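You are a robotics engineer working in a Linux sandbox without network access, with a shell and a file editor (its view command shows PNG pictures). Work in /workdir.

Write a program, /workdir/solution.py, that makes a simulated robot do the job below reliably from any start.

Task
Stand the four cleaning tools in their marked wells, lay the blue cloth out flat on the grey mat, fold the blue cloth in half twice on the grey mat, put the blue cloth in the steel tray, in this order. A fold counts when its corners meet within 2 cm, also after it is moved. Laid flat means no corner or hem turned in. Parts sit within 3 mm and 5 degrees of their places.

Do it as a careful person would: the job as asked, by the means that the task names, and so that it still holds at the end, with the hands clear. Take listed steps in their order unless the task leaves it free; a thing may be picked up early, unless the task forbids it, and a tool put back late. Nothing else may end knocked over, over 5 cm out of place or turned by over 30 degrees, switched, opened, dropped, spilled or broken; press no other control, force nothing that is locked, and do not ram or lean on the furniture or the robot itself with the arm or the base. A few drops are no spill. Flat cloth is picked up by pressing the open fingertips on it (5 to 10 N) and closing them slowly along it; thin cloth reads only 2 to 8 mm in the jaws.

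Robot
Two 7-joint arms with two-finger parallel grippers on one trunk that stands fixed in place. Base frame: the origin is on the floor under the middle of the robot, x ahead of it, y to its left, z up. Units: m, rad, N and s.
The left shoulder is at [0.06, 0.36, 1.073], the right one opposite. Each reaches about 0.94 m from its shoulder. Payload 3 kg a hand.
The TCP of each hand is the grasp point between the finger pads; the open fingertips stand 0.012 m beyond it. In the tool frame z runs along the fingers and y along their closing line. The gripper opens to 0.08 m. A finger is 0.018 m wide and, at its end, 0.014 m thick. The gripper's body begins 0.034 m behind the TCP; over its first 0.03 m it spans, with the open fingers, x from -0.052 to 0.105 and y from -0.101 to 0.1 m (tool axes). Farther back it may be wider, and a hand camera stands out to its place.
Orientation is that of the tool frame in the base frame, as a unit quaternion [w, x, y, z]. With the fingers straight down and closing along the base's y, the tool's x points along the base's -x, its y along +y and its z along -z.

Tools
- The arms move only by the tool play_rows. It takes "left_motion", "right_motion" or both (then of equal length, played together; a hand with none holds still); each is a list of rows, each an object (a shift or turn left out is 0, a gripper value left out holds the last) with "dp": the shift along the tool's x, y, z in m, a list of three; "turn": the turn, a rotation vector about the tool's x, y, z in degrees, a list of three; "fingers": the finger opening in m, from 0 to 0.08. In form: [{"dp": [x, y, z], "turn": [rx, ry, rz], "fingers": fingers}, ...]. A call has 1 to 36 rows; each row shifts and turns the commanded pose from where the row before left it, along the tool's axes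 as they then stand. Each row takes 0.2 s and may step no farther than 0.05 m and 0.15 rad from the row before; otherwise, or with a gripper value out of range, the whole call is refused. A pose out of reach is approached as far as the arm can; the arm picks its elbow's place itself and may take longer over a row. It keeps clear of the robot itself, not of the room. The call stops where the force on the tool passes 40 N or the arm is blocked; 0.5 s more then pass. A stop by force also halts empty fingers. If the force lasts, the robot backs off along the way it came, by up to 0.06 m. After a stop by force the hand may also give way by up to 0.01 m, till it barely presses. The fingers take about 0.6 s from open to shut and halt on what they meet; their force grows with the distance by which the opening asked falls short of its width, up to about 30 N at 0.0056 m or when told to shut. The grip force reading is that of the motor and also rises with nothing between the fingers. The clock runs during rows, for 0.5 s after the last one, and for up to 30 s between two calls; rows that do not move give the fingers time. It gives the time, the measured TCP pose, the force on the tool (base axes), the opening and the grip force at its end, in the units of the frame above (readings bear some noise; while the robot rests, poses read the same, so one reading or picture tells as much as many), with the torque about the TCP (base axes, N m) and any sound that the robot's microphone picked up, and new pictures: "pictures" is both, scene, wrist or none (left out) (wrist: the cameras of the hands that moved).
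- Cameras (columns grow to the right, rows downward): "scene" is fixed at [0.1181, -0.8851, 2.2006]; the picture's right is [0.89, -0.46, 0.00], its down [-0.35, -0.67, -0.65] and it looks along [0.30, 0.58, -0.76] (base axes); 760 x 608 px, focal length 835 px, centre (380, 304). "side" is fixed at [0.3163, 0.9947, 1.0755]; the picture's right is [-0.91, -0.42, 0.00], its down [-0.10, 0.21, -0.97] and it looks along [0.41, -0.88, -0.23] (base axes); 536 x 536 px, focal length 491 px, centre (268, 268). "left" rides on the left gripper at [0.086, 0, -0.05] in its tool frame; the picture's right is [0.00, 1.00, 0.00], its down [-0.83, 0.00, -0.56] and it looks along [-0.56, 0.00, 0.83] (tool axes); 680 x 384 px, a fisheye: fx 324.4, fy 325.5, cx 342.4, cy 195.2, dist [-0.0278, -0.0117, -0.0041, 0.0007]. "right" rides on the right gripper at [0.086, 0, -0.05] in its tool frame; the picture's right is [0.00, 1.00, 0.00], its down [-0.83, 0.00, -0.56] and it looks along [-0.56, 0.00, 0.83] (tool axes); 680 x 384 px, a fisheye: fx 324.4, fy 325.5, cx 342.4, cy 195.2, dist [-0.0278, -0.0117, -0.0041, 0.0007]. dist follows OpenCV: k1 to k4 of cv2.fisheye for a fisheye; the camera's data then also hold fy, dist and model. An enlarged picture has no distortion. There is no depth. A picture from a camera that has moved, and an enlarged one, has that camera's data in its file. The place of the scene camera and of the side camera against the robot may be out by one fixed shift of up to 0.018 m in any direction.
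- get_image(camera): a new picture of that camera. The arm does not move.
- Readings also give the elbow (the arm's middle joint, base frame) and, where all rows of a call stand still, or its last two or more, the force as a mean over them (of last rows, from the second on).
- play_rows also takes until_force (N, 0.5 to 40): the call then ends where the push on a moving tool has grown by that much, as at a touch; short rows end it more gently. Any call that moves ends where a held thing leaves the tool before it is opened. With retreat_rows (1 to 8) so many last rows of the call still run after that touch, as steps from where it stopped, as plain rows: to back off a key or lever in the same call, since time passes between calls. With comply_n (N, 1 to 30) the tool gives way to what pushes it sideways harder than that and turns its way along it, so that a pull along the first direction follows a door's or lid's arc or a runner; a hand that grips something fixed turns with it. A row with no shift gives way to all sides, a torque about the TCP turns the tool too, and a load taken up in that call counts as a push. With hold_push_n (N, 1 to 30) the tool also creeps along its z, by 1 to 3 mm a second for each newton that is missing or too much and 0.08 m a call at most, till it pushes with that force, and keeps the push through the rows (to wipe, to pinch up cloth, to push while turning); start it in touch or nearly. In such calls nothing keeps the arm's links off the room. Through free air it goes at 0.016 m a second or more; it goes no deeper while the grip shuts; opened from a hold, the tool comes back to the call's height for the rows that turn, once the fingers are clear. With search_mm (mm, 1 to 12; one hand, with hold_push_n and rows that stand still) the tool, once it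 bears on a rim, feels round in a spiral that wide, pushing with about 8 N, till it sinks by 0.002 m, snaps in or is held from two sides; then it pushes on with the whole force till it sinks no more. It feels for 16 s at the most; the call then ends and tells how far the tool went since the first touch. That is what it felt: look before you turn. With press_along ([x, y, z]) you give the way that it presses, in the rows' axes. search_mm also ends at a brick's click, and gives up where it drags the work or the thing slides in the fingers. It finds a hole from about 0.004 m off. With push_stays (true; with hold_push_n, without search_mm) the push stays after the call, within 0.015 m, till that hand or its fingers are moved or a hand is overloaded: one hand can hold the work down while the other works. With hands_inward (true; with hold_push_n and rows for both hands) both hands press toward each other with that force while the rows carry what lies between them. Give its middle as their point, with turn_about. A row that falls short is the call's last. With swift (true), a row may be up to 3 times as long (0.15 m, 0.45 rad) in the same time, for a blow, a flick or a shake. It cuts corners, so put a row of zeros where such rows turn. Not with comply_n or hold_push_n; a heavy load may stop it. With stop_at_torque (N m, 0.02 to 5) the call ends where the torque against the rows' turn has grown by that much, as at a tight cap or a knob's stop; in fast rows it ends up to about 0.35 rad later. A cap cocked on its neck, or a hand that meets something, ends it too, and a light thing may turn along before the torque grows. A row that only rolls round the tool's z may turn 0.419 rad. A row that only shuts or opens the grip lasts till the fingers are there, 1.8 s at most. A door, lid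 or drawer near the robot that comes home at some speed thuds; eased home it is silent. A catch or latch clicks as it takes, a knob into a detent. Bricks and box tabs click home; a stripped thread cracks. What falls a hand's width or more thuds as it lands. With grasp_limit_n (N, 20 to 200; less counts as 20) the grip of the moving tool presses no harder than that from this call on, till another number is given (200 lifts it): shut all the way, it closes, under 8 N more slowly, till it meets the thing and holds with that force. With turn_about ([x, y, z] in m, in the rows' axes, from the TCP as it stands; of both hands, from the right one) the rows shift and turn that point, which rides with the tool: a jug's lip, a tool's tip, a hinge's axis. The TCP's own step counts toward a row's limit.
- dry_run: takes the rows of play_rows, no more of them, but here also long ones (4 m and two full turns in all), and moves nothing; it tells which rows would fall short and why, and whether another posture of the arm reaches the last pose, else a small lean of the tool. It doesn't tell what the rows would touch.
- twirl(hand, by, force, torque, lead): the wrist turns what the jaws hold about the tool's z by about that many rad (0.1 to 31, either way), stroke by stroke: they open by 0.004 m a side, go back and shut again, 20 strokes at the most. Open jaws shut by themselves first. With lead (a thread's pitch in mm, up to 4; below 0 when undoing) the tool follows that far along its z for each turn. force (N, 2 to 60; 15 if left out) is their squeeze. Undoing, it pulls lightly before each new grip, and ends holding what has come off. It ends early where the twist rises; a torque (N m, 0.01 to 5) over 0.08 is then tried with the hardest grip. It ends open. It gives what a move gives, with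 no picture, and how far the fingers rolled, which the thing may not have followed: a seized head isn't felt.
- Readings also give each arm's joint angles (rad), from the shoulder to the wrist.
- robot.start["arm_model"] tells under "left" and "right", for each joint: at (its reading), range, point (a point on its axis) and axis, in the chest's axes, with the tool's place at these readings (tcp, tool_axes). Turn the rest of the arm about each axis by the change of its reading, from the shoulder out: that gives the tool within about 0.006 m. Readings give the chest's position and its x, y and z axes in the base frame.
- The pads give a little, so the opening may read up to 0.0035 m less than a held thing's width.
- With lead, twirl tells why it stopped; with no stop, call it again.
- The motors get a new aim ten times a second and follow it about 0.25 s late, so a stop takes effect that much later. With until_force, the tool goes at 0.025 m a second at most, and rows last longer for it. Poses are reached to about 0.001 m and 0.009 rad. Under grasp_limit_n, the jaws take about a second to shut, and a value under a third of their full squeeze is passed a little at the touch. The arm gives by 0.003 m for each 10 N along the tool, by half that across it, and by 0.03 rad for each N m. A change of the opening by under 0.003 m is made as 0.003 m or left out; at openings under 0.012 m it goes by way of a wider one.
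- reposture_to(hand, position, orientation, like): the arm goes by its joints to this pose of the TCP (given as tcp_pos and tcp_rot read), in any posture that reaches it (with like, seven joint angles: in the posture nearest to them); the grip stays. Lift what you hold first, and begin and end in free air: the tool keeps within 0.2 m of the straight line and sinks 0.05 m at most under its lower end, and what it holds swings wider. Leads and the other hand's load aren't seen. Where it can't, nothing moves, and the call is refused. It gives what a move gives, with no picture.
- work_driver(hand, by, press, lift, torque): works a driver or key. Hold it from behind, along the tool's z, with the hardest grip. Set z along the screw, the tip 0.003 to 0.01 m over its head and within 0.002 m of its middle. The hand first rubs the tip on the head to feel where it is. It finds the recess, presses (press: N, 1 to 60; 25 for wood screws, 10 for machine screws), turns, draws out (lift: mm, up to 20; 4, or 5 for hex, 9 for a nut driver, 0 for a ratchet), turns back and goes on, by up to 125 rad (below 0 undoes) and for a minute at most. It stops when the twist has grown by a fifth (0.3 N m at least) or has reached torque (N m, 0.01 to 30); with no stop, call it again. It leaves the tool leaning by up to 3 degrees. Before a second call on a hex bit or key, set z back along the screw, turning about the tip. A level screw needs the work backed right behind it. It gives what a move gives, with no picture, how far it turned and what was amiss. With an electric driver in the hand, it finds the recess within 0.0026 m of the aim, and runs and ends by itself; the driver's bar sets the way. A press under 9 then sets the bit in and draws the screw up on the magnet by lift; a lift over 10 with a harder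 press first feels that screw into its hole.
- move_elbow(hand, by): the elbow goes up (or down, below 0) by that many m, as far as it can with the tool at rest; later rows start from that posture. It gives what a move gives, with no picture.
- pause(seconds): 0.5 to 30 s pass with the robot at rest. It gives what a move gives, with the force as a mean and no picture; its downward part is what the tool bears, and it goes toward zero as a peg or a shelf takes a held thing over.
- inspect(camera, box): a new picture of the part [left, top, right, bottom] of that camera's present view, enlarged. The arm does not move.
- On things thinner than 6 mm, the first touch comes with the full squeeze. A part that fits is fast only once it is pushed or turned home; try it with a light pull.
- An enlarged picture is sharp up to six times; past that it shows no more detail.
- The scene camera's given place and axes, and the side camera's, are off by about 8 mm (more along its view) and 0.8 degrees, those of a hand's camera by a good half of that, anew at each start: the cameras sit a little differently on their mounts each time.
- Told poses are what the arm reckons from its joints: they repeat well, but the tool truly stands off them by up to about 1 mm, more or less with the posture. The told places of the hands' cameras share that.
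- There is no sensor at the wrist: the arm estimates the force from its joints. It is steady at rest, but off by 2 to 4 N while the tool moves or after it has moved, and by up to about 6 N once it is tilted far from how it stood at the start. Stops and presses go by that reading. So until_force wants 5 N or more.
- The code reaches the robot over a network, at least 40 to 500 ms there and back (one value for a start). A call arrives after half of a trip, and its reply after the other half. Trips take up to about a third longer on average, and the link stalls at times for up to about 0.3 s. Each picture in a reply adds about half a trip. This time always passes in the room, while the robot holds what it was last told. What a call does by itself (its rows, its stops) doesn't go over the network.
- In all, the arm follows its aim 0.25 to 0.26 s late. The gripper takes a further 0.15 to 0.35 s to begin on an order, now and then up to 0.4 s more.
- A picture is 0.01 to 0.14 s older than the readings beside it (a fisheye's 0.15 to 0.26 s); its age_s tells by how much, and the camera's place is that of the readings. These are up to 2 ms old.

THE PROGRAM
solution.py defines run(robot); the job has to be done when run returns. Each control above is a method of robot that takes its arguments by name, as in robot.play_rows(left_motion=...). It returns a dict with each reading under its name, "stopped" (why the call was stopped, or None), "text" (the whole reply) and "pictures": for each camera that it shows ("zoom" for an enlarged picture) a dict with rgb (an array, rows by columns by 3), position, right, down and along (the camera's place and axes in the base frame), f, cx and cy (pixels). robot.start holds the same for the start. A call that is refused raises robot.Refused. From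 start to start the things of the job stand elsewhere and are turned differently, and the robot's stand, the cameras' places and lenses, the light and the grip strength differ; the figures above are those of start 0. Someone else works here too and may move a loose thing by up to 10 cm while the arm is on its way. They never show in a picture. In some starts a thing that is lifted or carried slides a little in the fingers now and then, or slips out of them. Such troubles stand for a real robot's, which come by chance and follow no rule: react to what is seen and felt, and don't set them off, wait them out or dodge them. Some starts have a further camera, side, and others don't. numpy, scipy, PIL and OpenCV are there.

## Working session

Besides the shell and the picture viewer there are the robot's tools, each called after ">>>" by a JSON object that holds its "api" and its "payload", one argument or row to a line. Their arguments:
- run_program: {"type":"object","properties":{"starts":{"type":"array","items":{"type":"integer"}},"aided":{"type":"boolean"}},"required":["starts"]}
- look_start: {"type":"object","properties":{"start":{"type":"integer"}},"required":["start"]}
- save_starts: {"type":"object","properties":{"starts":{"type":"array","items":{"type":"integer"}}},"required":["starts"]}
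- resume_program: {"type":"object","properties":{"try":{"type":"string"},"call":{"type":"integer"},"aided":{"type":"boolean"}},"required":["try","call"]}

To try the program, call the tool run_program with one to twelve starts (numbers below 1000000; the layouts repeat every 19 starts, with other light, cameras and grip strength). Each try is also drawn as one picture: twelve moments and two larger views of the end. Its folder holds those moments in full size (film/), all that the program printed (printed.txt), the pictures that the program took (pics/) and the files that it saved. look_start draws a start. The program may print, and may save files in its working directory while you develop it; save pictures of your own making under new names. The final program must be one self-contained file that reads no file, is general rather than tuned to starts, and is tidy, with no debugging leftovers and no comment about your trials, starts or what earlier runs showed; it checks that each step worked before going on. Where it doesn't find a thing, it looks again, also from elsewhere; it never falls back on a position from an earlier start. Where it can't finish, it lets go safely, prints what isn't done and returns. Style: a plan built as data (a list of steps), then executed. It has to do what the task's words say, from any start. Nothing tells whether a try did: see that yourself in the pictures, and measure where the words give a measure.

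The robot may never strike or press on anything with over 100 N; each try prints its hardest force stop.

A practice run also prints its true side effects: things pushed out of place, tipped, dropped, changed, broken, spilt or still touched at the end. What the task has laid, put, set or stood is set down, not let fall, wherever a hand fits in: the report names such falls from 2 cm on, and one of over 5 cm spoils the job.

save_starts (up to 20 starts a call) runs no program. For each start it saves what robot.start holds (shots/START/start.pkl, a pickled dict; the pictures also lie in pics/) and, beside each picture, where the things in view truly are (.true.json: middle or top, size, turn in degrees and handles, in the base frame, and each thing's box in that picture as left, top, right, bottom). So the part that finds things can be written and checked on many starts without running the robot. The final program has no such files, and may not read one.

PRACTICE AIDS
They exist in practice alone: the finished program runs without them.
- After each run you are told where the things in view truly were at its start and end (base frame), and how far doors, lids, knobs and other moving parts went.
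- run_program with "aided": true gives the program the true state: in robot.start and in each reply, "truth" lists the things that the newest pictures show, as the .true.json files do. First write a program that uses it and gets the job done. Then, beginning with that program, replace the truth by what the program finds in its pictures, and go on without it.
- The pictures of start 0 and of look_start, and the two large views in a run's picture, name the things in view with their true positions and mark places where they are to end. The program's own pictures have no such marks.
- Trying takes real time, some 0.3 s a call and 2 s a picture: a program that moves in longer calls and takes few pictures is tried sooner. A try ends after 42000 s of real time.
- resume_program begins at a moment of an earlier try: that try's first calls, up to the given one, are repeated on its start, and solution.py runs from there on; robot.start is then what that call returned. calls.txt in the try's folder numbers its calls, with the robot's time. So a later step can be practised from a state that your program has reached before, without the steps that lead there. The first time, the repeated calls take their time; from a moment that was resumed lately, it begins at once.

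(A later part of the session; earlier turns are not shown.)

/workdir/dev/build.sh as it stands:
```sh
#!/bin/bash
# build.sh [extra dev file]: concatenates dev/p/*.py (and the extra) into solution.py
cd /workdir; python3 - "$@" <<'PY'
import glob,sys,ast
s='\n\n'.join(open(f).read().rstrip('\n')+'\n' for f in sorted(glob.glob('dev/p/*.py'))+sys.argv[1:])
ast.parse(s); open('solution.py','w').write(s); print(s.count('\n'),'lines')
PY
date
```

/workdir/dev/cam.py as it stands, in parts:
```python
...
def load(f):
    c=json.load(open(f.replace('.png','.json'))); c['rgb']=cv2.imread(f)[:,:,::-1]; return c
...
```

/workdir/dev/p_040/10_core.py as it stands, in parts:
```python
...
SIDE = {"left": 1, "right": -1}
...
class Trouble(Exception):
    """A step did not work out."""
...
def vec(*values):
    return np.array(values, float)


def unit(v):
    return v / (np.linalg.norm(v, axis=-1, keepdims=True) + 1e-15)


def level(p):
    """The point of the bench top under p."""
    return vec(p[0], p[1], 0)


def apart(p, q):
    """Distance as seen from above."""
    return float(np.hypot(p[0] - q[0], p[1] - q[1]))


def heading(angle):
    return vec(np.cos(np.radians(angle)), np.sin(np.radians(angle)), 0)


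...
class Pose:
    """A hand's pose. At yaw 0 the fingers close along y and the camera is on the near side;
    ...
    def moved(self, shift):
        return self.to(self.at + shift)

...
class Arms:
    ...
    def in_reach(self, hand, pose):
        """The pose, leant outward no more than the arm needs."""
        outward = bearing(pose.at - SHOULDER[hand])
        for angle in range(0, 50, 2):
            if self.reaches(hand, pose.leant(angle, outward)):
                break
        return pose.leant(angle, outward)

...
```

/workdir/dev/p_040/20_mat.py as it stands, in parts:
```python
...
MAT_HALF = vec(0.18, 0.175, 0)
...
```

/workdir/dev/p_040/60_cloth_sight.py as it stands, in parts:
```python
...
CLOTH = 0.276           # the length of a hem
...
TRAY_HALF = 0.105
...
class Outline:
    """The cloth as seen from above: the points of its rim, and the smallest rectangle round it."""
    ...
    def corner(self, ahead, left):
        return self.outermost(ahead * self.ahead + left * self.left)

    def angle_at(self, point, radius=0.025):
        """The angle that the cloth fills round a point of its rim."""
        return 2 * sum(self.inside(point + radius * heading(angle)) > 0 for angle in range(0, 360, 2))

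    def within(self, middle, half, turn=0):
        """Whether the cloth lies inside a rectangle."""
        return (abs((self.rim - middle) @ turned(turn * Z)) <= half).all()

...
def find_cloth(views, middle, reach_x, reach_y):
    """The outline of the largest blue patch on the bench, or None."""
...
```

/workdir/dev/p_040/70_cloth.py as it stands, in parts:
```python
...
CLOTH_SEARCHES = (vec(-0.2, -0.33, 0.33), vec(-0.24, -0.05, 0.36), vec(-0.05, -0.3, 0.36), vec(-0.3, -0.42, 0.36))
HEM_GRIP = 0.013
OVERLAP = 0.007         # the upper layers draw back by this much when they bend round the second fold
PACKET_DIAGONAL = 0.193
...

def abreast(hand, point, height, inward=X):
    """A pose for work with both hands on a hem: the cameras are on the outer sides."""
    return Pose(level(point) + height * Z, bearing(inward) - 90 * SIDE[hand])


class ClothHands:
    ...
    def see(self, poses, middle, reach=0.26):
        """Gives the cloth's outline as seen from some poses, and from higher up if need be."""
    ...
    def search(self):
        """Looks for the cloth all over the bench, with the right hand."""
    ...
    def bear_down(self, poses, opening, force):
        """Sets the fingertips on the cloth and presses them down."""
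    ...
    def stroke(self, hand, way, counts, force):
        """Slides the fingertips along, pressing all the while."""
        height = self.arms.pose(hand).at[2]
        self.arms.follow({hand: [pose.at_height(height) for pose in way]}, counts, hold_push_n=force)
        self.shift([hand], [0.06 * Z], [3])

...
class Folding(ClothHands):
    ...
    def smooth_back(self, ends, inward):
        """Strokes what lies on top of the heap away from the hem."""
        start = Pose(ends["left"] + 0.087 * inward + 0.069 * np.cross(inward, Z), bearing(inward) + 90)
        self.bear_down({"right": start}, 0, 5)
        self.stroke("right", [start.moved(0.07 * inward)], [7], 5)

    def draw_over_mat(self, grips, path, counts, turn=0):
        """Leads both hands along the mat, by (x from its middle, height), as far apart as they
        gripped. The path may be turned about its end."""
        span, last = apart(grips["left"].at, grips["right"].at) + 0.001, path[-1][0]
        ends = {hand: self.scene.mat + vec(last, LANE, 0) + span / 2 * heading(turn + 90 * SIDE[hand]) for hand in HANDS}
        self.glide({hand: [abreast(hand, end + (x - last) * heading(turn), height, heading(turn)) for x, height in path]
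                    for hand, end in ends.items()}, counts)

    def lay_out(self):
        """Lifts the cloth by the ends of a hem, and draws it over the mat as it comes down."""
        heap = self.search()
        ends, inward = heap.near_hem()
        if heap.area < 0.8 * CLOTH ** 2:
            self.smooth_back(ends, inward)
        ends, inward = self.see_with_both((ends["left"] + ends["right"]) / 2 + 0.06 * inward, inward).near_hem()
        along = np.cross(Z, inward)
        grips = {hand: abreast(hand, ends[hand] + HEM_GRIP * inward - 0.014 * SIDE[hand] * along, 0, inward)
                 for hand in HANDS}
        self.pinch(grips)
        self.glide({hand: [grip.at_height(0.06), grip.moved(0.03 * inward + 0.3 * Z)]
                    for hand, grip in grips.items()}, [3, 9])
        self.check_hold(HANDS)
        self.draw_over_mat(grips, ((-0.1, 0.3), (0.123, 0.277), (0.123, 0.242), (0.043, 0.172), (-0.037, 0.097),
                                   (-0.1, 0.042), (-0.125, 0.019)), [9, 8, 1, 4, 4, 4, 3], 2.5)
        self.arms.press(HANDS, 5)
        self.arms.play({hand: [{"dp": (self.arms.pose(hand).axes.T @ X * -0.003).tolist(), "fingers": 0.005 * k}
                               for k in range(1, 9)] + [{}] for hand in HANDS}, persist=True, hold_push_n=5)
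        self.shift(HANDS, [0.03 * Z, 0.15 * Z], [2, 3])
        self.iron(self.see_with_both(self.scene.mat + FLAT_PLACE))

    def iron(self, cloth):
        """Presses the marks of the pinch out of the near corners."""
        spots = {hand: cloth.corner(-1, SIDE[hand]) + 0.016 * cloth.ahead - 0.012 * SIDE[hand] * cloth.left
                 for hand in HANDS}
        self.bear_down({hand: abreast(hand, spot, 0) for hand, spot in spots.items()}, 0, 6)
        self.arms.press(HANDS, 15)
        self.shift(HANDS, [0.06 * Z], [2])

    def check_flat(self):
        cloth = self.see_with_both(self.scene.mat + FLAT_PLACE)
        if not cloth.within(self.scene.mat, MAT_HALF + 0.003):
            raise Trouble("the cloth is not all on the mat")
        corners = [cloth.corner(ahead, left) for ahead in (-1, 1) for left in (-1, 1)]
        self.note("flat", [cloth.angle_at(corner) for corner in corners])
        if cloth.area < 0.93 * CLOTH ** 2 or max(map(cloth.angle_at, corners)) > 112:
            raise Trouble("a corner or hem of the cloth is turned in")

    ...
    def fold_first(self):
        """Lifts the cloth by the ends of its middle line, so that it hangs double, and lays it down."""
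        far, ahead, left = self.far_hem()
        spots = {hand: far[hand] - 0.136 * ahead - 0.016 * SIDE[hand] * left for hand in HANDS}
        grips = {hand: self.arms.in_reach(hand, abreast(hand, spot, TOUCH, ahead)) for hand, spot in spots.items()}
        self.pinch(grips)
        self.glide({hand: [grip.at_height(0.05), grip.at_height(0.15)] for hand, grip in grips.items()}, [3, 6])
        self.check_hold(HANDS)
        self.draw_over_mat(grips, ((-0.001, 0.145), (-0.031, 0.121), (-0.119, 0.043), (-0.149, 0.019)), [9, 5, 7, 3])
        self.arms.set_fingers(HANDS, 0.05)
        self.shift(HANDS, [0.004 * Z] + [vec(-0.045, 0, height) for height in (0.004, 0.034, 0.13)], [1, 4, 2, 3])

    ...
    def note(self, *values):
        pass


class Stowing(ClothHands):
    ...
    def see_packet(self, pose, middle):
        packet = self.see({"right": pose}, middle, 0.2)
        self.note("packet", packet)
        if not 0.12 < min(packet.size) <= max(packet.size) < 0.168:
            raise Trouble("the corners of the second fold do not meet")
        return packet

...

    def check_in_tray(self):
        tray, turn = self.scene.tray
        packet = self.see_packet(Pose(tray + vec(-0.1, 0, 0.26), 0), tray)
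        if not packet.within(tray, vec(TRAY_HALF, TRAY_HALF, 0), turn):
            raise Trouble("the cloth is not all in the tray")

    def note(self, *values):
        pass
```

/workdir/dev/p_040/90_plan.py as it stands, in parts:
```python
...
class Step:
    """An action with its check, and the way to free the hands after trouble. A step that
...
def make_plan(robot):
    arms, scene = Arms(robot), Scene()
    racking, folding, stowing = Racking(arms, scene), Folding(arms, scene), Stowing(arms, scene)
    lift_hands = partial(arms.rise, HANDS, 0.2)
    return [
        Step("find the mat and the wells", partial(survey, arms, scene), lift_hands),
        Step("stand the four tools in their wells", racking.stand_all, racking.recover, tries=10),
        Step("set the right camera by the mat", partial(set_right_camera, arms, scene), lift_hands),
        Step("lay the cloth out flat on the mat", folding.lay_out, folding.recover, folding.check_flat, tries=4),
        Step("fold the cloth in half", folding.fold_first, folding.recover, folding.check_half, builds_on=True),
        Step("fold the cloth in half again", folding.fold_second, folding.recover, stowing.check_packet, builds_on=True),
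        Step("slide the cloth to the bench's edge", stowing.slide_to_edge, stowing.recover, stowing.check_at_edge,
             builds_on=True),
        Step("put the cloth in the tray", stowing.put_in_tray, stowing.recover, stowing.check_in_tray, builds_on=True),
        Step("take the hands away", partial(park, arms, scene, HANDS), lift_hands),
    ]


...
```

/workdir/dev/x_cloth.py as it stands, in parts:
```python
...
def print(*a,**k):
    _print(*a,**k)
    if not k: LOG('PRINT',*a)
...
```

```bash
cd /workdir; python3 - <<'EOF'
import pickle,glob,re,numpy as np
out=[]
for d in sorted(glob.glob('runs/03[6-9]_start*')+glob.glob('runs/04[0-3]_start*')):
    try:
        V=pickle.load(open(d+'/views.pkl','rb')); L=open(d+'/log.txt').read()
        n=int(re.search(r'\[(\d+) \d+s\]    pinched',L).group(1))
        T=[v for v in V if v['n']<n][-1]['truth']; m=np.array(T['grey mat'].get('top',T['grey mat'].get('centre')))
        C=np.array(T['blue cloth']['own_corners']); 
        nxt=[v for v in V if v['n']>n]
        z=[]
        for mm_ in re.finditer(r'\[(\d+) \d+s\] find_cloth.* z \[(.*)\]',L):
            if int(mm_.group(1))>n: z.append([round(float(x)) for x in mm_.group(2).split(',')][::3])
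        s=int(d.split('start')[1])
        out.append((s%19,d[5:8],s,((C[3]-m)[:2]*1e3+[180,175]).round().astype(int).tolist(),round((C[3,2]-.74)*1e3),z[:2]))
    except Exception as e: pass
for o in sorted(out): print(*o,'<<<' if max(max(o[-1],key=max,default=[0]))>6 else '')
EOF
```

```text
0 036 0 [20, -42] 1 [[3, 3], [3, 3]] 
0 039 19 [20, -41] 1 [[4, 3], [3, 3]] 
0 040 38 [21, -41] 1 [[3, 3], [3, 3]] 
0 041 38 [22, -41] 1 [[3, 3], [3, 3]] 
1 039 20 [12, -37] 1 [[3, 3], [3, 3]] 
1 040 39 [10, -37] 1 [[3, 3], [3, 3]] 
1 041 39 [9, -38] 1 [[3, 3], [3, 3]] 
2 039 21 [10, -25] 1 [[3, 3], [3, 3]] 
2 040 40 [9, -25] 1 [[3, 3], [3, 3]] 
2 041 40 [9, -25] 1 [[3, 3], [3, 3]] 
3 039 22 [19, -18] 1 [[3, 3], [3, 3]] 
3 040 41 [19, -17] 1 [[3, 3], [3, 3]] 
3 041 41 [19, -18] 1 [[3, 3], [3, 3]] 
4 040 42 [-3, -44] 1 [[3, 3], [3, 3]] 
4 041 42 [-1, -44] 1 [[3, 3], [3, 3]] 
5 036 5 [-28, -4] 1 [[3, 3], [3, 3]] 
5 039 24 [-28, -4] 1 [[3, 3], [3, 3]] 
5 040 43 [-28, -4] 1 [[3, 3], [3, 3]] 
5 041 43 [-28, -4] 1 [[3, 3], [3, 3]] 
6 036 6 [-36, -15] 1 [[3, 3], [3, 3]] 
6 039 25 [-36, -14] 1 [[3, 3], [3, 3]] 
6 040 44 [-37, -14] 1 [[3, 3], [3, 3]] 
6 041 44 [-36, -14] 1 [[5, 10], [3, 8]] <<<
6 042 44 [-37, -14] 1 [[3, 3], [3, 3]] 
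6 043 44 [-37, -15] 1 [[3, 3], [3, 3]] 
7 036 7 [7, -36] 1 [[3, 3], [3, 3]] 
7 039 26 [6, -36] 1 [[3, 3], [3, 3]] 
7 040 45 [6, -36] 1 [[3, 3], [3, 3]] 
7 041 45 [7, -35] 1 [[4, 3], [3, 3]] 
7 042 45 [6, -36] 1 [[3, 3], [3, 3]] 
7 043 45 [6, -36] 1 [[3, 3], [3, 3]] 
8 039 27 [-43, -37] 1 [[3, 3], [3, 3]] 
8 040 46 [-42, -36] 1 [[3, 3], [3, 3]] 
8 041 46 [-43, -37] 1 [[3, 3], [3, 3]] 
8 042 46 [-43, -37] 1 [[3, 3], [3, 3]] 
8 043 46 [-42, -36] 1 [[3, 3], [3, 3]] 
9 039 28 [19, -9] 1 [[3, 3], [3, 3]] 
9 040 47 [19, -10] 1 [[3, 3], [3, 3]] 
9 041 47 [20, -10] 1 [[4, 3], [3, 3]] 
10 040 48 [-37, -27] 1 [[3, 3], [3, 3]] 
10 041 48 [-38, -27] 1 [[3, 3], [3, 3]] 
11 040 49 [-4, 3] 3 [[3, 15], [3, 13]] <<<
11 041 49 [-4, 4] 3 [[3, 3], [3, 3]] 
11 042 49 [-4, 3] 3 [[3, 14], [3, 6]] <<<
11 043 49 [-3, 4] 3 [[3, 10], [3, 5]] <<<
14 039 33 [28, -20] 1 [[3, 3], [3, 3]] 
18 039 37 [-47, -6] 1 [[4, 4], [3, 3]] 
```

```bash
cd /workdir; python3 - <<'EOF'
import glob,json,numpy as np
for s in range(19):
    try:
        T={}
        for f in glob.glob(f'shots/{s}/pics/*.true.json'):
            j=json.load(open(f)); j=j if isinstance(j,list) else j.get('things',j)
            for t in j: T[t['name']]=t
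        m=np.array(T['grey mat'].get('top',T['grey mat'].get('centre'))); C=np.array(T['blue cloth']['own_corners'])
        print(s,'C3 from mat corner',((C[3]-m)[:2]*1e3+[180,175]).round(),'C0',((C[0]-m)[:2]*1e3).round(),'C1',((C[1]-m)[:2]*1e3).round())
    except Exception as e: print(s,repr(e))
EOF
cat dev/p/20_mat.py | head -30
```

```text
0 C3 from mat corner [ 23. -40.] C0 [-150. -478.] C1 [   5. -516.]
1 C3 from mat corner [ 13. -36.] C0 [-176. -475.] C1 [ -24. -521.]
2 C3 from mat corner [ 12. -24.] C0 [-215. -459.] C1 [ -71. -527.]
3 C3 from mat corner [ 21. -16.] C0 [-204. -451.] C1 [ -59. -518.]
4 C3 from mat corner [  1. -42.] C0 [-157. -480.] C1 [   0. -508.]
5 C3 from mat corner [-26.  -2.] C0 [-205. -443.] C1 [ -47. -480.]
6 C3 from mat corner [-33. -13.] C0 [-208. -452.] C1 [ -53. -489.]
7 C3 from mat corner [  9. -34.] C0 [-135. -470.] C1 [  23. -490.]
8 C3 from mat corner [-40. -34.] C0 [-169. -469.] C1 [  -9. -478.]
9 C3 from mat corner [23. -9.] C0 [-209. -442.] C1 [ -67. -513.]
10 C3 from mat corner [-35. -25.] C0 [-171. -461.] C1 [ -12. -475.]
11 C3 from mat corner [1. 6.] C0 [-192. -433.] C1 [ -41. -482.]
12 C3 from mat corner [ 30. -26.] C0 [-204. -459.] C1 [ -63. -532.]
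13 C3 from mat corner [-16. -29.] C0 [-201. -468.] C1 [ -48. -511.]
14 C3 from mat corner [ 31. -18.] C0 [-150. -458.] C1 [   6. -498.]
15 C3 from mat corner [  7. -19.] C0 [-204. -456.] C1 [ -55. -515.]
16 C3 from mat corner [  5. -51.] C0 [-174. -492.] C1 [ -19. -530.]
17 C3 from mat corner [  7. -33.] C0 [-190. -473.] C1 [ -37. -523.]
18 C3 from mat corner [-44.  -3.] C0 [-217. -443.] C1 [ -61. -479.]
# ---------------------------------------------------------------------------- the mat

MAT_HALF = vec(0.18, 0.175, 0)
MAT_TOP = 0.002


def brightness(colours):
    return colours.mean(-1)


def trace(view, points, normals, reach, tone, blur=0.001):
    """Looks to both sides of each point for the steepest fall of a tone along its normal.
    Gives the places found and the height of the fall, which is 0 where nothing can be seen."""
    step = 0.00025
    offsets = np.arange(-reach - 2 * blur, reach + 2 * blur, step)
    across = points[:, None] + offsets[:, None] * normals[:, None]
    sideways = np.cross(normals, Z)[:, None]
    profile = np.mean([tone(view.colours(across + k * blur * sideways)) for k in (-1, 0, 1)], 0)
    fall = -gaussian_filter1d(profile, blur / step, axis=1, order=1, mode="nearest") * 2.5 * blur / step
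    fall[:, abs(offsets) > reach] = 0
    peak = np.maximum(fall - 0.7 * fall.max(1, keepdims=True), 0) + 1e-9 * (fall == fall.max(1, keepdims=True))
    peak[abs(offsets - offsets[fall.argmax(1), None]) > 3 * blur] = 0
    found = points + (peak @ offsets / np.maximum(peak.sum(1), 1e-12))[:, None] * normals
    return found, fall.max(1) * view.shows(across).all(1)


def outline(centre, half, count):
    """Points along the sides of a rectangle that lies square to the robot, with their normals."""
    shares = np.linspace(-0.92, 0.92, count)
    normals = np.repeat([X, Y, -X, -Y], count, 0)
```

```bash
cd /workdir; python3 - <<'EOF'
p='dev/p/70_cloth.py'; s=open(p).read()
def rep(a,b):
    global s
    assert s.count(a)==1,(s.count(a),a); s=s.replace(a,b)
rep("HEM_GRIP = 0.013\n","HEM_GRIP = 0.012        # a hem is pinched this far in, so that the outer finger comes down beside it\n")
rep('''    def draw_over_mat(self''','''    def draw_off_mat(self, ends, inward):
        """Pulls the hem to the right if just its left end lies on the mat: pinched at the
        mat's edge, that corner would be bent up."""
        on_mat = {hand: end - self.scene.mat + MAT_HALF for hand, end in ends.items()}
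        if on_mat["right"][1] < 0 and -0.004 < on_mat["left"][1] < 0.03 and on_mat["left"][0] > -0.04:
            start = abreast("right", ends["right"] + 0.02 * inward + 0.025 * np.cross(Z, inward), 0, inward)
            self.bear_down({"right": start}, 0, 5)
            self.stroke("right", [start.moved(-(on_mat["left"][1] + 0.016) * Y)], [5], 5)

    def draw_over_mat(self''')
rep('''            self.smooth_back(ends, inward)
''','''            self.smooth_back(ends, inward)
        self.draw_off_mat(ends, inward)
''')
rep('''        self.draw_over_mat(grips, ((-0.1, 0.3), (0.123, 0.277), (0.123, 0.242), (0.043, 0.172), (-0.037, 0.097),
                                   (-0.1, 0.042), (-0.125, 0.019)), [9, 8, 1, 4, 4, 4, 3], 2.5)
''','''        self.draw_over_mat(grips, LAY_PATH, 1)
''')
rep('''    def draw_over_mat(self, grips, path, counts, turn=0):
        """Leads both hands along the mat, by (x from its middle, height), as far apart as they
        gripped. The path may be turned about its end."""''','''    def draw_over_mat(self, grips, path, turn=0):
        """Leads both hands along a path over the mat, as far apart as they gripped. The path
        may be turned about its end."""''')
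rep('''heading(turn)) for x, height in path]
                    for hand, end in ends.items()}, counts)''','''heading(turn)) for x, height, _ in path]
                    for hand, end in ends.items()}, [count for _, _, count in path])''')
rep('''((-0.001, 0.145), (-0.031, 0.121), (-0.119, 0.043), (-0.149, 0.019)), [9, 5, 7, 3])''','''FOLD_PATH)''')
rep('''

def abreast(''','''
# Paths of both hands as (x from the mat's middle, height, rows). The hanging hem meets the mat
# at a shallow slope, so that it trails and is not turned under.
LAY_PATH = ((-0.1, 0.3, 9), (0.14, 0.28, 8), (0.14, 0.264, 2), (0.095, 0.243, 3), (0.06, 0.222, 2),
            (0.013, 0.183, 3), (-0.055, 0.118, 4), (-0.1, 0.055, 3), (-0.125, 0.019, 3))
FOLD_PATH = ((-0.001, 0.145, 9), (-0.031, 0.121, 5), (-0.119, 0.043, 7), (-0.149, 0.019, 3))


def abreast(''')
rep("+ 0.016 * cloth.ahead - 0.012 * SIDE[hand] * cloth.left","+ 0.014 * cloth.ahead - 0.009 * SIDE[hand] * cloth.left")
rep('''        corners = [cloth.corner(ahead, left) for ahead in (-1, 1) for left in (-1, 1)]
        self.note("flat", [cloth.angle_at(corner) for corner in corners])
        if cloth.area < 0.93 * CLOTH ** 2 or max(map(cloth.angle_at, corners)) > 112:
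''','''        corners = np.array([cloth.corner(*signs) for signs in ((-1, -1), (1, -1), (1, 1), (-1, 1))])
        hems = np.roll(corners, -1, 0) - corners
        bulge = max(((cloth.rim - corner) @ np.cross(unit(hem), Z)).max() for corner, hem in zip(corners, hems))
        self.note("flat", [cloth.angle_at(corner) for corner in corners], np.linalg.norm(hems, axis=1).min(), bulge, cloth.area / CLOTH ** 2)
        if (cloth.area < 0.93 * CLOTH ** 2 or np.linalg.norm(hems, axis=1).min() < CLOTH - 0.02
                or bulge > 0.014 or max(map(cloth.angle_at, corners)) > 112):
''')
rep('''    def check_in_tray(self):
        tray, turn = self.scene.tray
        packet = self.see_packet(Pose(tray + vec(-0.1, 0, 0.26), 0), tray)
        if not packet.within(tray, vec(TRAY_HALF, TRAY_HALF, 0), turn):
            raise Trouble("the cloth is not all in the tray")
''','''    def see_in_tray(self):
        tray, _ = self.scene.tray
        packet = self.see({"right": Pose(tray + vec(-0.1, 0, 0.26), 0)}, tray, 0.2)
        self.note("packet", packet)
        if apart(packet.middle, tray) > 0.07:
            raise Trouble("the cloth is not in the tray")
        return packet

    def lies_clear_of_rim(self, packet):
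        tray, turn = self.scene.tray
        return packet.within(tray, vec(TRAY_HALF, TRAY_HALF, 0), turn)

    def settle_in_tray(self):
        """Slides the packet to the middle of the tray if a part of it lies on the rim."""
        packet, (tray, _) = self.scene.cloth, self.scene.tray
        if not self.lies_clear_of_rim(packet):
            start, end = (self.arms.in_reach("right", Pose(level(place), 0)) for place in (packet.middle, tray))
            self.bear_down({"right": start}, 0.05, 5)
            self.stroke("right", [end], [8], 5)
            packet = self.see_in_tray()
        if not self.lies_clear_of_rim(packet):
            raise Trouble("a part of the cloth lies on the tray's rim")
        if max(packet.size) > 0.185:
            raise Trouble("the folds have come open in the tray")
''')
open(p,'w').write(s)
p='dev/p/90_plan.py'; s=open(p).read()
rep('''stowing.check_in_tray, builds_on=True),
''','''stowing.see_in_tray, builds_on=True),
        Step("settle the folded cloth in the tray", stowing.settle_in_tray, lift_hands, tries=2),
''')
open(p,'w').write(s)
EOF
cd dev; python3 - <<'EOF'
from off import *
for d in sorted(glob.glob('/workdir/runs/04[23]_start*')):
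    for r in pickle.load(open(d+'/lay.pkl','rb')):
        cloth=Outline(r['rim'],True,None)
        corners = np.array([cloth.corner(*signs) for signs in ((-1, -1), (1, -1), (1, 1), (-1, 1))])
        hems = np.roll(corners, -1, 0) - corners
        bulge = max(((cloth.rim - corner) @ np.cross(unit(hem), Z)).max() for corner, hem in zip(corners, hems))
        print(d[-11:],np.linalg.norm(hems,axis=1).round(3),round(bulge,4),round(cloth.area/CLOTH**2,3),[cloth.angle_at(c) for c in corners])
EOF
```

```text
042_start44 [0.252 0.273 0.224 0.266] 0.008 0.876 [90, 92, 96, 100]
042_start44 [0.241 0.273 0.223 0.267] 0.0091 0.855 [84, 92, 96, 118]
042_start45 [0.259 0.273 0.25  0.265] 0.0082 0.92 [92, 94, 90, 84]
042_start45 [0.254 0.274 0.242 0.267] 0.0087 0.906 [88, 94, 92, 96]
042_start46 [0.257 0.272 0.254 0.266] 0.0075 0.919 [90, 92, 92, 90]
042_start46 [0.252 0.273 0.243 0.269] 0.007 0.892 [86, 92, 92, 92]
042_start49 [0.247 0.27  0.259 0.262] 0.009 0.911 [92, 94, 94, 84]
042_start49 [0.207 0.27  0.205 0.27 ] 0.0124 0.757 [88, 94, 92, 130]
043_start44 [0.265 0.272 0.268 0.265] 0.0086 0.954 [88, 94, 92, 96]
043_start44 [0.264 0.272 0.269 0.269] 0.0084 0.961 [88, 94, 92, 94]
043_start45 [0.264 0.272 0.267 0.265] 0.0086 0.95 [88, 94, 92, 96]
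043_start45 [0.266 0.272 0.269 0.269] 0.0082 0.959 [86, 94, 90, 94]
043_start46 [0.265 0.273 0.268 0.267] 0.0078 0.952 [86, 94, 92, 90]
043_start46 [0.266 0.272 0.269 0.27 ] 0.0075 0.96 [86, 94, 92, 92]
043_start49 [0.264 0.27  0.273 0.259] 0.0088 0.954 [92, 94, 92, 98]
043_start49 [0.265 0.272 0.271 0.262] 0.0098 0.958 [88, 94, 94, 92]
```

```bash
cd /workdir; dev/build.sh dev/x_log.py dev/x_cloth.py; python3 dev/smoke.py
```

```text
1725 lines
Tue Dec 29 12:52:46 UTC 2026
The job is done.
89 calls 170 s
```

>>> {"api": "run_program", "payload": {
  "starts": [49,46,50,51,52,53,54,55,56,68],
  "aided": true
}}

```text
start 49: the program ran to its end; ended at 402 s after 187 calls; force stops 0; side effects: none; picture: runs/044_start49/film.png
truly, at the start (base frame, m): dust blower middle [0.499, 0.408, 0.797], turned 115.0 degrees; dropper bottle middle [0.567, 0.418, 0.785], turned 75.0 degrees; swab tube middle [0.844, 0.401, 0.789], turned -60.0 degrees; lens brush middle [0.719, 0.486, 0.791], turned -106.0 degrees; blue cloth middle [0.551, -0.213, 0.746], its own corners [[0.476, -0.318, 0.741], [0.627, -0.367, 0.741], [0.552, -0.127, 0.746], [0.489, -0.054, 0.743]], 51% lying open; grey mat top [0.668, 0.115, 0.742], turned -90.0 degrees; steel tray top [0.813, -0.21, 0.744], turned -90.0 degrees; steel tray middle [0.813, -0.21, 0.752], turned -90.0 degrees
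truly, at the end (base frame, m): dust blower middle [0.775, 0.345, 0.803], turned 119.0 degrees; dropper bottle middle [0.702, 0.345, 0.791], turned -120.0 degrees; swab tube middle [0.635, 0.345, 0.795], turned -60.0 degrees; lens brush middle [0.572, 0.345, 0.798], turned -105.0 degrees; blue cloth middle [0.807, -0.212, 0.747], its own corners [[0.743, -0.151, 0.746], [0.747, -0.154, 0.747], [0.742, -0.142, 0.746], [0.752, -0.153, 0.752]], 27% lying open; grey mat top [0.668, 0.115, 0.742], turned -90.0 degrees; steel tray top [0.813, -0.21, 0.744], turned -90.0 degrees; thumb nut middle [0.668, 0.648, 0.746], turned 90.0 degrees; steel tray middle [0.813, -0.21, 0.752], turned -90.0 degrees; thumb nut middle [0.738, 0.648, 0.746], turned 90.0 degrees
The job is done.
END gap 16.0

start 46: the program ran to its end; ended at 358 s after 185 calls; force stops 0; side effects: none; picture: runs/044_start46/film.png
truly, at the start (base frame, m): dust blower middle [0.487, 0.431, 0.797], turned 128.0 degrees; dropper bottle middle [0.734, 0.407, 0.785], turned 43.0 degrees; swab tube middle [0.601, 0.435, 0.789], turned -103.0 degrees; lens brush middle [0.631, 0.381, 0.791], turned -92.0 degrees; blue cloth middle [0.497, -0.282, 0.746], its own corners [[0.449, -0.404, 0.741], [0.609, -0.413, 0.741], [0.475, -0.204, 0.749], [0.398, -0.144, 0.741]], 51% lying open; grey mat top [0.618, 0.065, 0.742], turned -90.0 degrees; steel tray top [0.763, -0.26, 0.744], turned -90.0 degrees; steel tray middle [0.763, -0.26, 0.752], turned -90.0 degrees; thumb nut middle [0.618, 0.598, 0.746], turned 90.0 degrees; cooling plate middle [0.643, 0.698, 0.745], turned -90.0 degrees; thumb nut middle [0.688, 0.598, 0.746], turned 90.0 degrees
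truly, at the end (base frame, m): dust blower middle [0.725, 0.296, 0.803], turned 129.0 degrees; dropper bottle middle [0.652, 0.296, 0.791], turned 28.0 degrees; swab tube middle [0.583, 0.295, 0.795], turned -102.0 degrees; lens brush middle [0.521, 0.295, 0.798], turned -2.0 degrees; blue cloth middle [0.76, -0.262, 0.752], its own corners [[0.697, -0.2, 0.745], [0.701, -0.202, 0.746], [0.698, -0.191, 0.746], [0.695, -0.203, 0.747]], 24% lying open; grey mat top [0.618, 0.065, 0.742], turned -90.0 degrees; steel tray top [0.763, -0.26, 0.744], turned -90.0 degrees; thumb nut middle [0.618, 0.598, 0.746], turned 90.0 degrees; steel tray middle [0.763, -0.26, 0.752], turned -90.0 degrees; thumb nut middle [0.688, 0.598, 0.746], turned 90.0 degrees
The job is done.
END gap 12.4

start 50: the program ran to its end; ended at 401 s after 191 calls; force stops 0; side effects: none; picture: runs/044_start50/film.png
truly, at the start (base frame, m): dust blower middle [0.453, 0.434, 0.797], turned -16.0 degrees; dropper bottle middle [0.854, 0.445, 0.785], turned -27.0 degrees; swab tube middle [0.583, 0.458, 0.789], turned -114.0 degrees; lens brush middle [0.531, 0.451, 0.791], turned -123.0 degrees; blue cloth middle [0.454, -0.252, 0.746], its own corners [[0.364, -0.344, 0.741], [0.506, -0.416, 0.741], [0.465, -0.171, 0.749], [0.418, -0.086, 0.741]], 51% lying open; grey mat top [0.568, 0.115, 0.742], turned -90.0 degrees; steel tray top [0.713, -0.21, 0.744], turned -90.0 degrees; steel tray middle [0.713, -0.21, 0.752], turned -90.0 degrees; thumb nut middle [0.568, 0.648, 0.746], turned 90.0 degrees; thumb nut middle [0.638, 0.648, 0.746], turned 90.0 degrees; thumb nut middle [0.708, 0.648, 0.746], turned 90.0 degrees; glass trap chamber middle [0.783, 0.648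, 0.775], turned -90.0 degrees; cooling plate middle [0.593, 0.748, 0.745], turned -90.0 degrees
truly, at the end (base frame, m): dust blower middle [0.675, 0.345, 0.803], turned -16.0 degrees; dropper bottle middle [0.602, 0.345, 0.791], turned -13.0 degrees; swab tube middle [0.534, 0.346, 0.795], turned -115.0 degrees; lens brush middle [0.471, 0.346, 0.798], turned -63.0 degrees; blue cloth middle [0.705, -0.213, 0.747], its own corners [[0.646, -0.148, 0.745], [0.65, -0.149, 0.746], [0.643, -0.142, 0.747], [0.646, -0.152, 0.748]], 28% lying open; grey mat top [0.568, 0.115, 0.742], turned -90.0 degrees; steel tray top [0.713, -0.21, 0.744], turned -90.0 degrees; thumb nut middle [0.568, 0.648, 0.746], turned 90.0 degrees; steel tray middle [0.713, -0.21, 0.752], turned -90.0 degrees; thumb nut middle [0.638, 0.648, 0.746], turned 90.0 degrees
The job is done.
END gap 10.5

start 51: the program ran to its end; ended at 431 s after 184 calls; force stops 0; side effects: none; picture: runs/044_start51/film.png
truly, at the start (base frame, m): dust blower middle [0.578, 0.412, 0.797], turned -40.0 degrees; dropper bottle middle [0.818, 0.45, 0.785], turned 50.0 degrees; swab tube middle [0.785, 0.385, 0.789], turned -88.0 degrees; lens brush middle [0.65, 0.427, 0.791], turned -62.0 degrees; blue cloth middle [0.588, -0.295, 0.746], its own corners [[0.517, -0.403, 0.741], [0.67, -0.446, 0.741], [0.582, -0.214, 0.75], [0.522, -0.139, 0.741]], 52% lying open; grey mat top [0.718, 0.065, 0.742], turned -90.0 degrees; steel tray top [0.863, -0.26, 0.744], turned -90.0 degrees; steel tray middle [0.863, -0.26, 0.752], turned -90.0 degrees
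truly, at the end (base frame, m): dust blower middle [0.826, 0.296, 0.803], turned -39.0 degrees; dropper bottle middle [0.753, 0.295, 0.791], turned 51.0 degrees; swab tube middle [0.684, 0.294, 0.795], turned -87.0 degrees; lens brush middle [0.622, 0.296, 0.798], turned -61.0 degrees; blue cloth middle [0.865, -0.259, 0.753], its own corners [[0.805, -0.191, 0.745], [0.807, -0.191, 0.746], [0.802, -0.189, 0.746], [0.802, -0.204, 0.748]], 24% lying open; grey mat top [0.718, 0.065, 0.742], turned -90.0 degrees; steel tray top [0.863, -0.26, 0.744], turned -90.0 degrees; steel tray middle [0.863, -0.26, 0.752], turned -90.0 degrees; thumb nut middle [0.788, 0.598, 0.746], turned 90.0 degrees
The job is done.
END gap 15.1

start 52: the program ran to its end; ended at 438 s after 187 calls; force stops 0; side effects: none; picture: runs/044_start52/film.png
truly, at the start (base frame, m): dust blower middle [0.789, 0.495, 0.797], turned -8.0 degrees; dropper bottle middle [0.702, 0.55, 0.785], turned 155.0 degrees; swab tube middle [0.646, 0.509, 0.789], turned -107.0 degrees; lens brush middle [0.524, 0.487, 0.791], turned -70.0 degrees; blue cloth middle [0.539, -0.182, 0.746], its own corners [[0.468, -0.293, 0.741], [0.624, -0.333, 0.741], [0.533, -0.1, 0.749], [0.469, -0.028, 0.741]], 51% lying open; grey mat top [0.618, 0.165, 0.742], turned -90.0 degrees; steel tray top [0.763, -0.16, 0.744], turned -90.0 degrees; steel tray middle [0.763, -0.16, 0.752], turned -90.0 degrees; thumb nut middle [0.618, 0.698, 0.746], turned 90.0 degrees
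truly, at the end (base frame, m): dust blower middle [0.725, 0.395, 0.803], turned -7.0 degrees; dropper bottle middle [0.653, 0.395, 0.791], turned 155.0 degrees; swab tube middle [0.585, 0.395, 0.795], turned -107.0 degrees; lens brush middle [0.522, 0.394, 0.798], turned -39.0 degrees; blue cloth middle [0.76, -0.162, 0.752], its own corners [[0.698, -0.094, 0.745], [0.699, -0.098, 0.746], [0.696, -0.092, 0.747], [0.697, -0.105, 0.748]], 25% lying open; grey mat top [0.618, 0.165, 0.742], turned -90.0 degrees; steel tray top [0.763, -0.16, 0.744], turned -90.0 degrees; thumb nut middle [0.618, 0.698, 0.746], turned 90.0 degrees; steel tray middle [0.763, -0.16, 0.752], turned -90.0 degrees; thumb nut middle [0.688, 0.698, 0.746], turned 90.0 degrees
The job is done.
END gap 13.1

start 53: the program ran to its end; ended at 428 s after 189 calls; force stops 0; side effects: none; picture: runs/044_start53/film.png
truly, at the start (base frame, m): dust blower middle [0.574, 0.466, 0.797], turned -130.0 degrees; dropper bottle middle [0.662, 0.485, 0.785], turned -38.0 degrees; swab tube middle [0.71, 0.428, 0.789], turned -74.0 degrees; lens brush middle [0.731, 0.468, 0.791], turned -92.0 degrees; blue cloth middle [0.546, -0.241, 0.746], its own corners [[0.464, -0.341, 0.741], [0.613, -0.4, 0.741], [0.55, -0.159, 0.749], [0.495, -0.079, 0.741]], 51% lying open; grey mat top [0.668, 0.115, 0.742], turned -90.0 degrees; steel tray top [0.813, -0.21, 0.744], turned -90.0 degrees; steel tray middle [0.813, -0.21, 0.752], turned -90.0 degrees; thumb nut middle [0.668, 0.648, 0.746], turned 90.0 degrees
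truly, at the end (base frame, m): dust blower middle [0.775, 0.345, 0.803], turned -129.0 degrees; dropper bottle middle [0.702, 0.345, 0.791], turned 97.0 degrees; swab tube middle [0.635, 0.345, 0.795], turned -75.0 degrees; lens brush middle [0.572, 0.345, 0.797], turned -76.0 degrees; blue cloth middle [0.806, -0.207, 0.752], its own corners [[0.744, -0.144, 0.751], [0.747, -0.145, 0.752], [0.744, -0.143, 0.754], [0.742, -0.154, 0.751]], 24% lying open; grey mat top [0.668, 0.115, 0.742], turned -90.0 degrees; steel tray top [0.813, -0.21, 0.744], turned -90.0 degrees; thumb nut middle [0.668, 0.648, 0.746], turned 90.0 degrees; steel tray middle [0.813, -0.21, 0.752], turned -90.0 degrees; thumb nut middle [0.738, 0.648, 0.746], turned 90.0 degrees
The job is done.
END gap 11.6

start 54: the program ran to its end; ended at 376 s after 186 calls; force stops 0; side effects: none; picture: runs/044_start54/film.png
truly, at the start (base frame, m): dust blower middle [0.798, 0.401, 0.797], turned -98.0 degrees; dropper bottle middle [0.575, 0.422, 0.785], turned -39.0 degrees; swab tube middle [0.715, 0.407, 0.789], turned -115.0 degrees; lens brush middle [0.655, 0.399, 0.791], turned -92.0 degrees; blue cloth middle [0.564, -0.316, 0.746], its own corners [[0.494, -0.427, 0.741], [0.649, -0.465, 0.741], [0.557, -0.234, 0.748], [0.493, -0.161, 0.741]], 51% lying open; grey mat top [0.668, 0.065, 0.742], turned -90.0 degrees; steel tray top [0.813, -0.26, 0.744], turned -90.0 degrees; thumb nut middle [0.668, 0.598, 0.746], turned 90.0 degrees; steel tray middle [0.813, -0.26, 0.752], turned -90.0 degrees
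truly, at the end (base frame, m): dust blower middle [0.776, 0.296, 0.803], turned -98.0 degrees; dropper bottle middle [0.702, 0.294, 0.791], turned -38.0 degrees; swab tube middle [0.633, 0.295, 0.795], turned -100.0 degrees; lens brush middle [0.572, 0.294, 0.798], turned -17.0 degrees; blue cloth middle [0.812, -0.263, 0.749], its own corners [[0.749, -0.198, 0.745], [0.755, -0.201, 0.746], [0.747, -0.19, 0.745], [0.75, -0.201, 0.748]], 26% lying open; grey mat top [0.668, 0.065, 0.742], turned -90.0 degrees; steel tray top [0.813, -0.26, 0.744], turned -90.0 degrees; thumb nut middle [0.668, 0.598, 0.746], turned 90.0 degrees; steel tray middle [0.813, -0.26, 0.752], turned -90.0 degrees; thumb nut middle [0.738, 0.598, 0.746], turned 90.0 degrees
The job is done.
END gap 13.6

start 55: the program ran to its end; ended at 370 s after 187 calls; force stops 0; side effects: none; picture: runs/044_start55/film.png
truly, at the start (base frame, m): dust blower middle [0.543, 0.456, 0.797], turned -177.0 degrees; dropper bottle middle [0.867, 0.434, 0.785], turned 131.0 degrees; swab tube middle [0.727, 0.47, 0.789], turned -97.0 degrees; lens brush middle [0.617, 0.47, 0.791], turned -86.0 degrees; blue cloth middle [0.555, -0.252, 0.746], its own corners [[0.478, -0.358, 0.741], [0.631, -0.407, 0.741], [0.553, -0.169, 0.749], [0.495, -0.093, 0.741]], 51% lying open; grey mat top [0.668, 0.115, 0.742], turned -90.0 degrees; steel tray top [0.813, -0.21, 0.744], turned -90.0 degrees; steel tray middle [0.813, -0.21, 0.752], turned -90.0 degrees; thumb nut middle [0.668, 0.648, 0.746], turned 90.0 degrees; thumb nut middle [0.738, 0.648, 0.746], turned 90.0 degrees; thumb nut middle [0.808, 0.648, 0.746], turned 90.0 degrees
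truly, at the end (base frame, m): dust blower middle [0.776, 0.346, 0.803], turned -177.0 degrees; dropper bottle middle [0.701, 0.345, 0.791], turned 131.0 degrees; swab tube middle [0.634, 0.346, 0.795], turned -82.0 degrees; lens brush middle [0.572, 0.346, 0.798], turned -40.0 degrees; blue cloth middle [0.812, -0.212, 0.749], its own corners [[0.752, -0.143, 0.745], [0.753, -0.146, 0.746], [0.749, -0.142, 0.747], [0.749, -0.154, 0.748]], 25% lying open; grey mat top [0.668, 0.115, 0.742], turned -90.0 degrees; steel tray top [0.813, -0.21, 0.744], turned -90.0 degrees; thumb nut middle [0.668, 0.648, 0.746], turned 90.0 degrees; steel tray middle [0.813, -0.21, 0.752], turned -90.0 degrees; thumb nut middle [0.738, 0.648, 0.746], turned 90.0 degrees
The job is done.
END gap 12.0

start 56: the program ran to its end; ended at 366 s after 183 calls; force stops 0; side effects: none; picture: runs/044_start56/film.png
truly, at the start (base frame, m): dust blower middle [0.717, 0.352, 0.797], turned -40.0 degrees; dropper bottle middle [0.74, 0.434, 0.785], turned 156.0 degrees; swab tube middle [0.602, 0.435, 0.789], turned -95.0 degrees; lens brush middle [0.535, 0.392, 0.791], turned -89.0 degrees; blue cloth middle [0.418, -0.266, 0.746], its own corners [[0.351, -0.378, 0.741], [0.507, -0.414, 0.741], [0.409, -0.185, 0.749], [0.344, -0.113, 0.741]], 51% lying open; grey mat top [0.568, 0.065, 0.742], turned -90.0 degrees; steel tray top [0.713, -0.26, 0.744], turned -90.0 degrees; steel tray middle [0.713, -0.26, 0.752], turned -90.0 degrees; leaflet middle [0.893, 0.115, 0.873], turned -89.0 degrees; thumb nut middle [0.568, 0.598, 0.746], turned 90.0 degrees; thumb nut middle [0.638, 0.598, 0.746], turned 90.0 degrees
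truly, at the end (base frame, m): dust blower middle [0.675, 0.295, 0.803], turned -39.0 degrees; dropper bottle middle [0.602, 0.296, 0.791], turned -174.0 degrees; swab tube middle [0.534, 0.296, 0.795], turned -96.0 degrees; lens brush middle [0.471, 0.295, 0.798], turned -28.0 degrees; blue cloth middle [0.712, -0.261, 0.75], its own corners [[0.65, -0.192, 0.745], [0.651, -0.195, 0.746], [0.648, -0.191, 0.747], [0.651, -0.204, 0.748]], 25% lying open; grey mat top [0.568, 0.065, 0.742], turned -90.0 degrees; steel tray top [0.713, -0.26, 0.744], turned -90.0 degrees; thumb nut middle [0.568, 0.598, 0.746], turned 90.0 degrees; steel tray middle [0.713, -0.26, 0.752], turned -90.0 degrees; thumb nut middle [0.638, 0.598, 0.746], turned 90.0 degrees
The job is done.
END gap 13.4

start 68: the program ran to its end; ended at 426 s after 193 calls; force stops 0; side effects: none; picture: runs/044_start68/film.png
truly, at the start (base frame, m): dust blower middle [0.499, 0.408, 0.797], turned 115.0 degrees; dropper bottle middle [0.567, 0.418, 0.785], turned 75.0 degrees; swab tube middle [0.844, 0.401, 0.789], turned -60.0 degrees; lens brush middle [0.719, 0.486, 0.791], turned -106.0 degrees; blue cloth middle [0.551, -0.213, 0.746], its own corners [[0.476, -0.318, 0.741], [0.627, -0.367, 0.741], [0.552, -0.127, 0.746], [0.489, -0.054, 0.743]], 51% lying open; grey mat top [0.668, 0.115, 0.742], turned -90.0 degrees; steel tray top [0.813, -0.21, 0.744], turned -90.0 degrees; steel tray middle [0.813, -0.21, 0.752], turned -90.0 degrees; thumb nut middle [0.668, 0.648, 0.746], turned 90.0 degrees
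truly, at the end (base frame, m): dust blower middle [0.775, 0.346, 0.803], turned 115.0 degrees; dropper bottle middle [0.702, 0.345, 0.791], turned -121.0 degrees; swab tube middle [0.634, 0.346, 0.795], turned -60.0 degrees; lens brush middle [0.571, 0.345, 0.798], turned -106.0 degrees; blue cloth middle [0.805, -0.213, 0.749], its own corners [[0.741, -0.144, 0.747], [0.746, -0.147, 0.747], [0.745, -0.141, 0.748], [0.746, -0.157, 0.753]], 26% lying open; grey mat top [0.668, 0.115, 0.742], turned -90.0 degrees; steel tray top [0.813, -0.21, 0.744], turned -90.0 degrees; thumb nut middle [0.668, 0.648, 0.746], turned 90.0 degrees; steel tray middle [0.813, -0.21, 0.752], turned -90.0 degrees; thumb nut middle [0.738, 0.648, 0.746], turned 90.0 degrees
The job is done.
END gap 16.8
```

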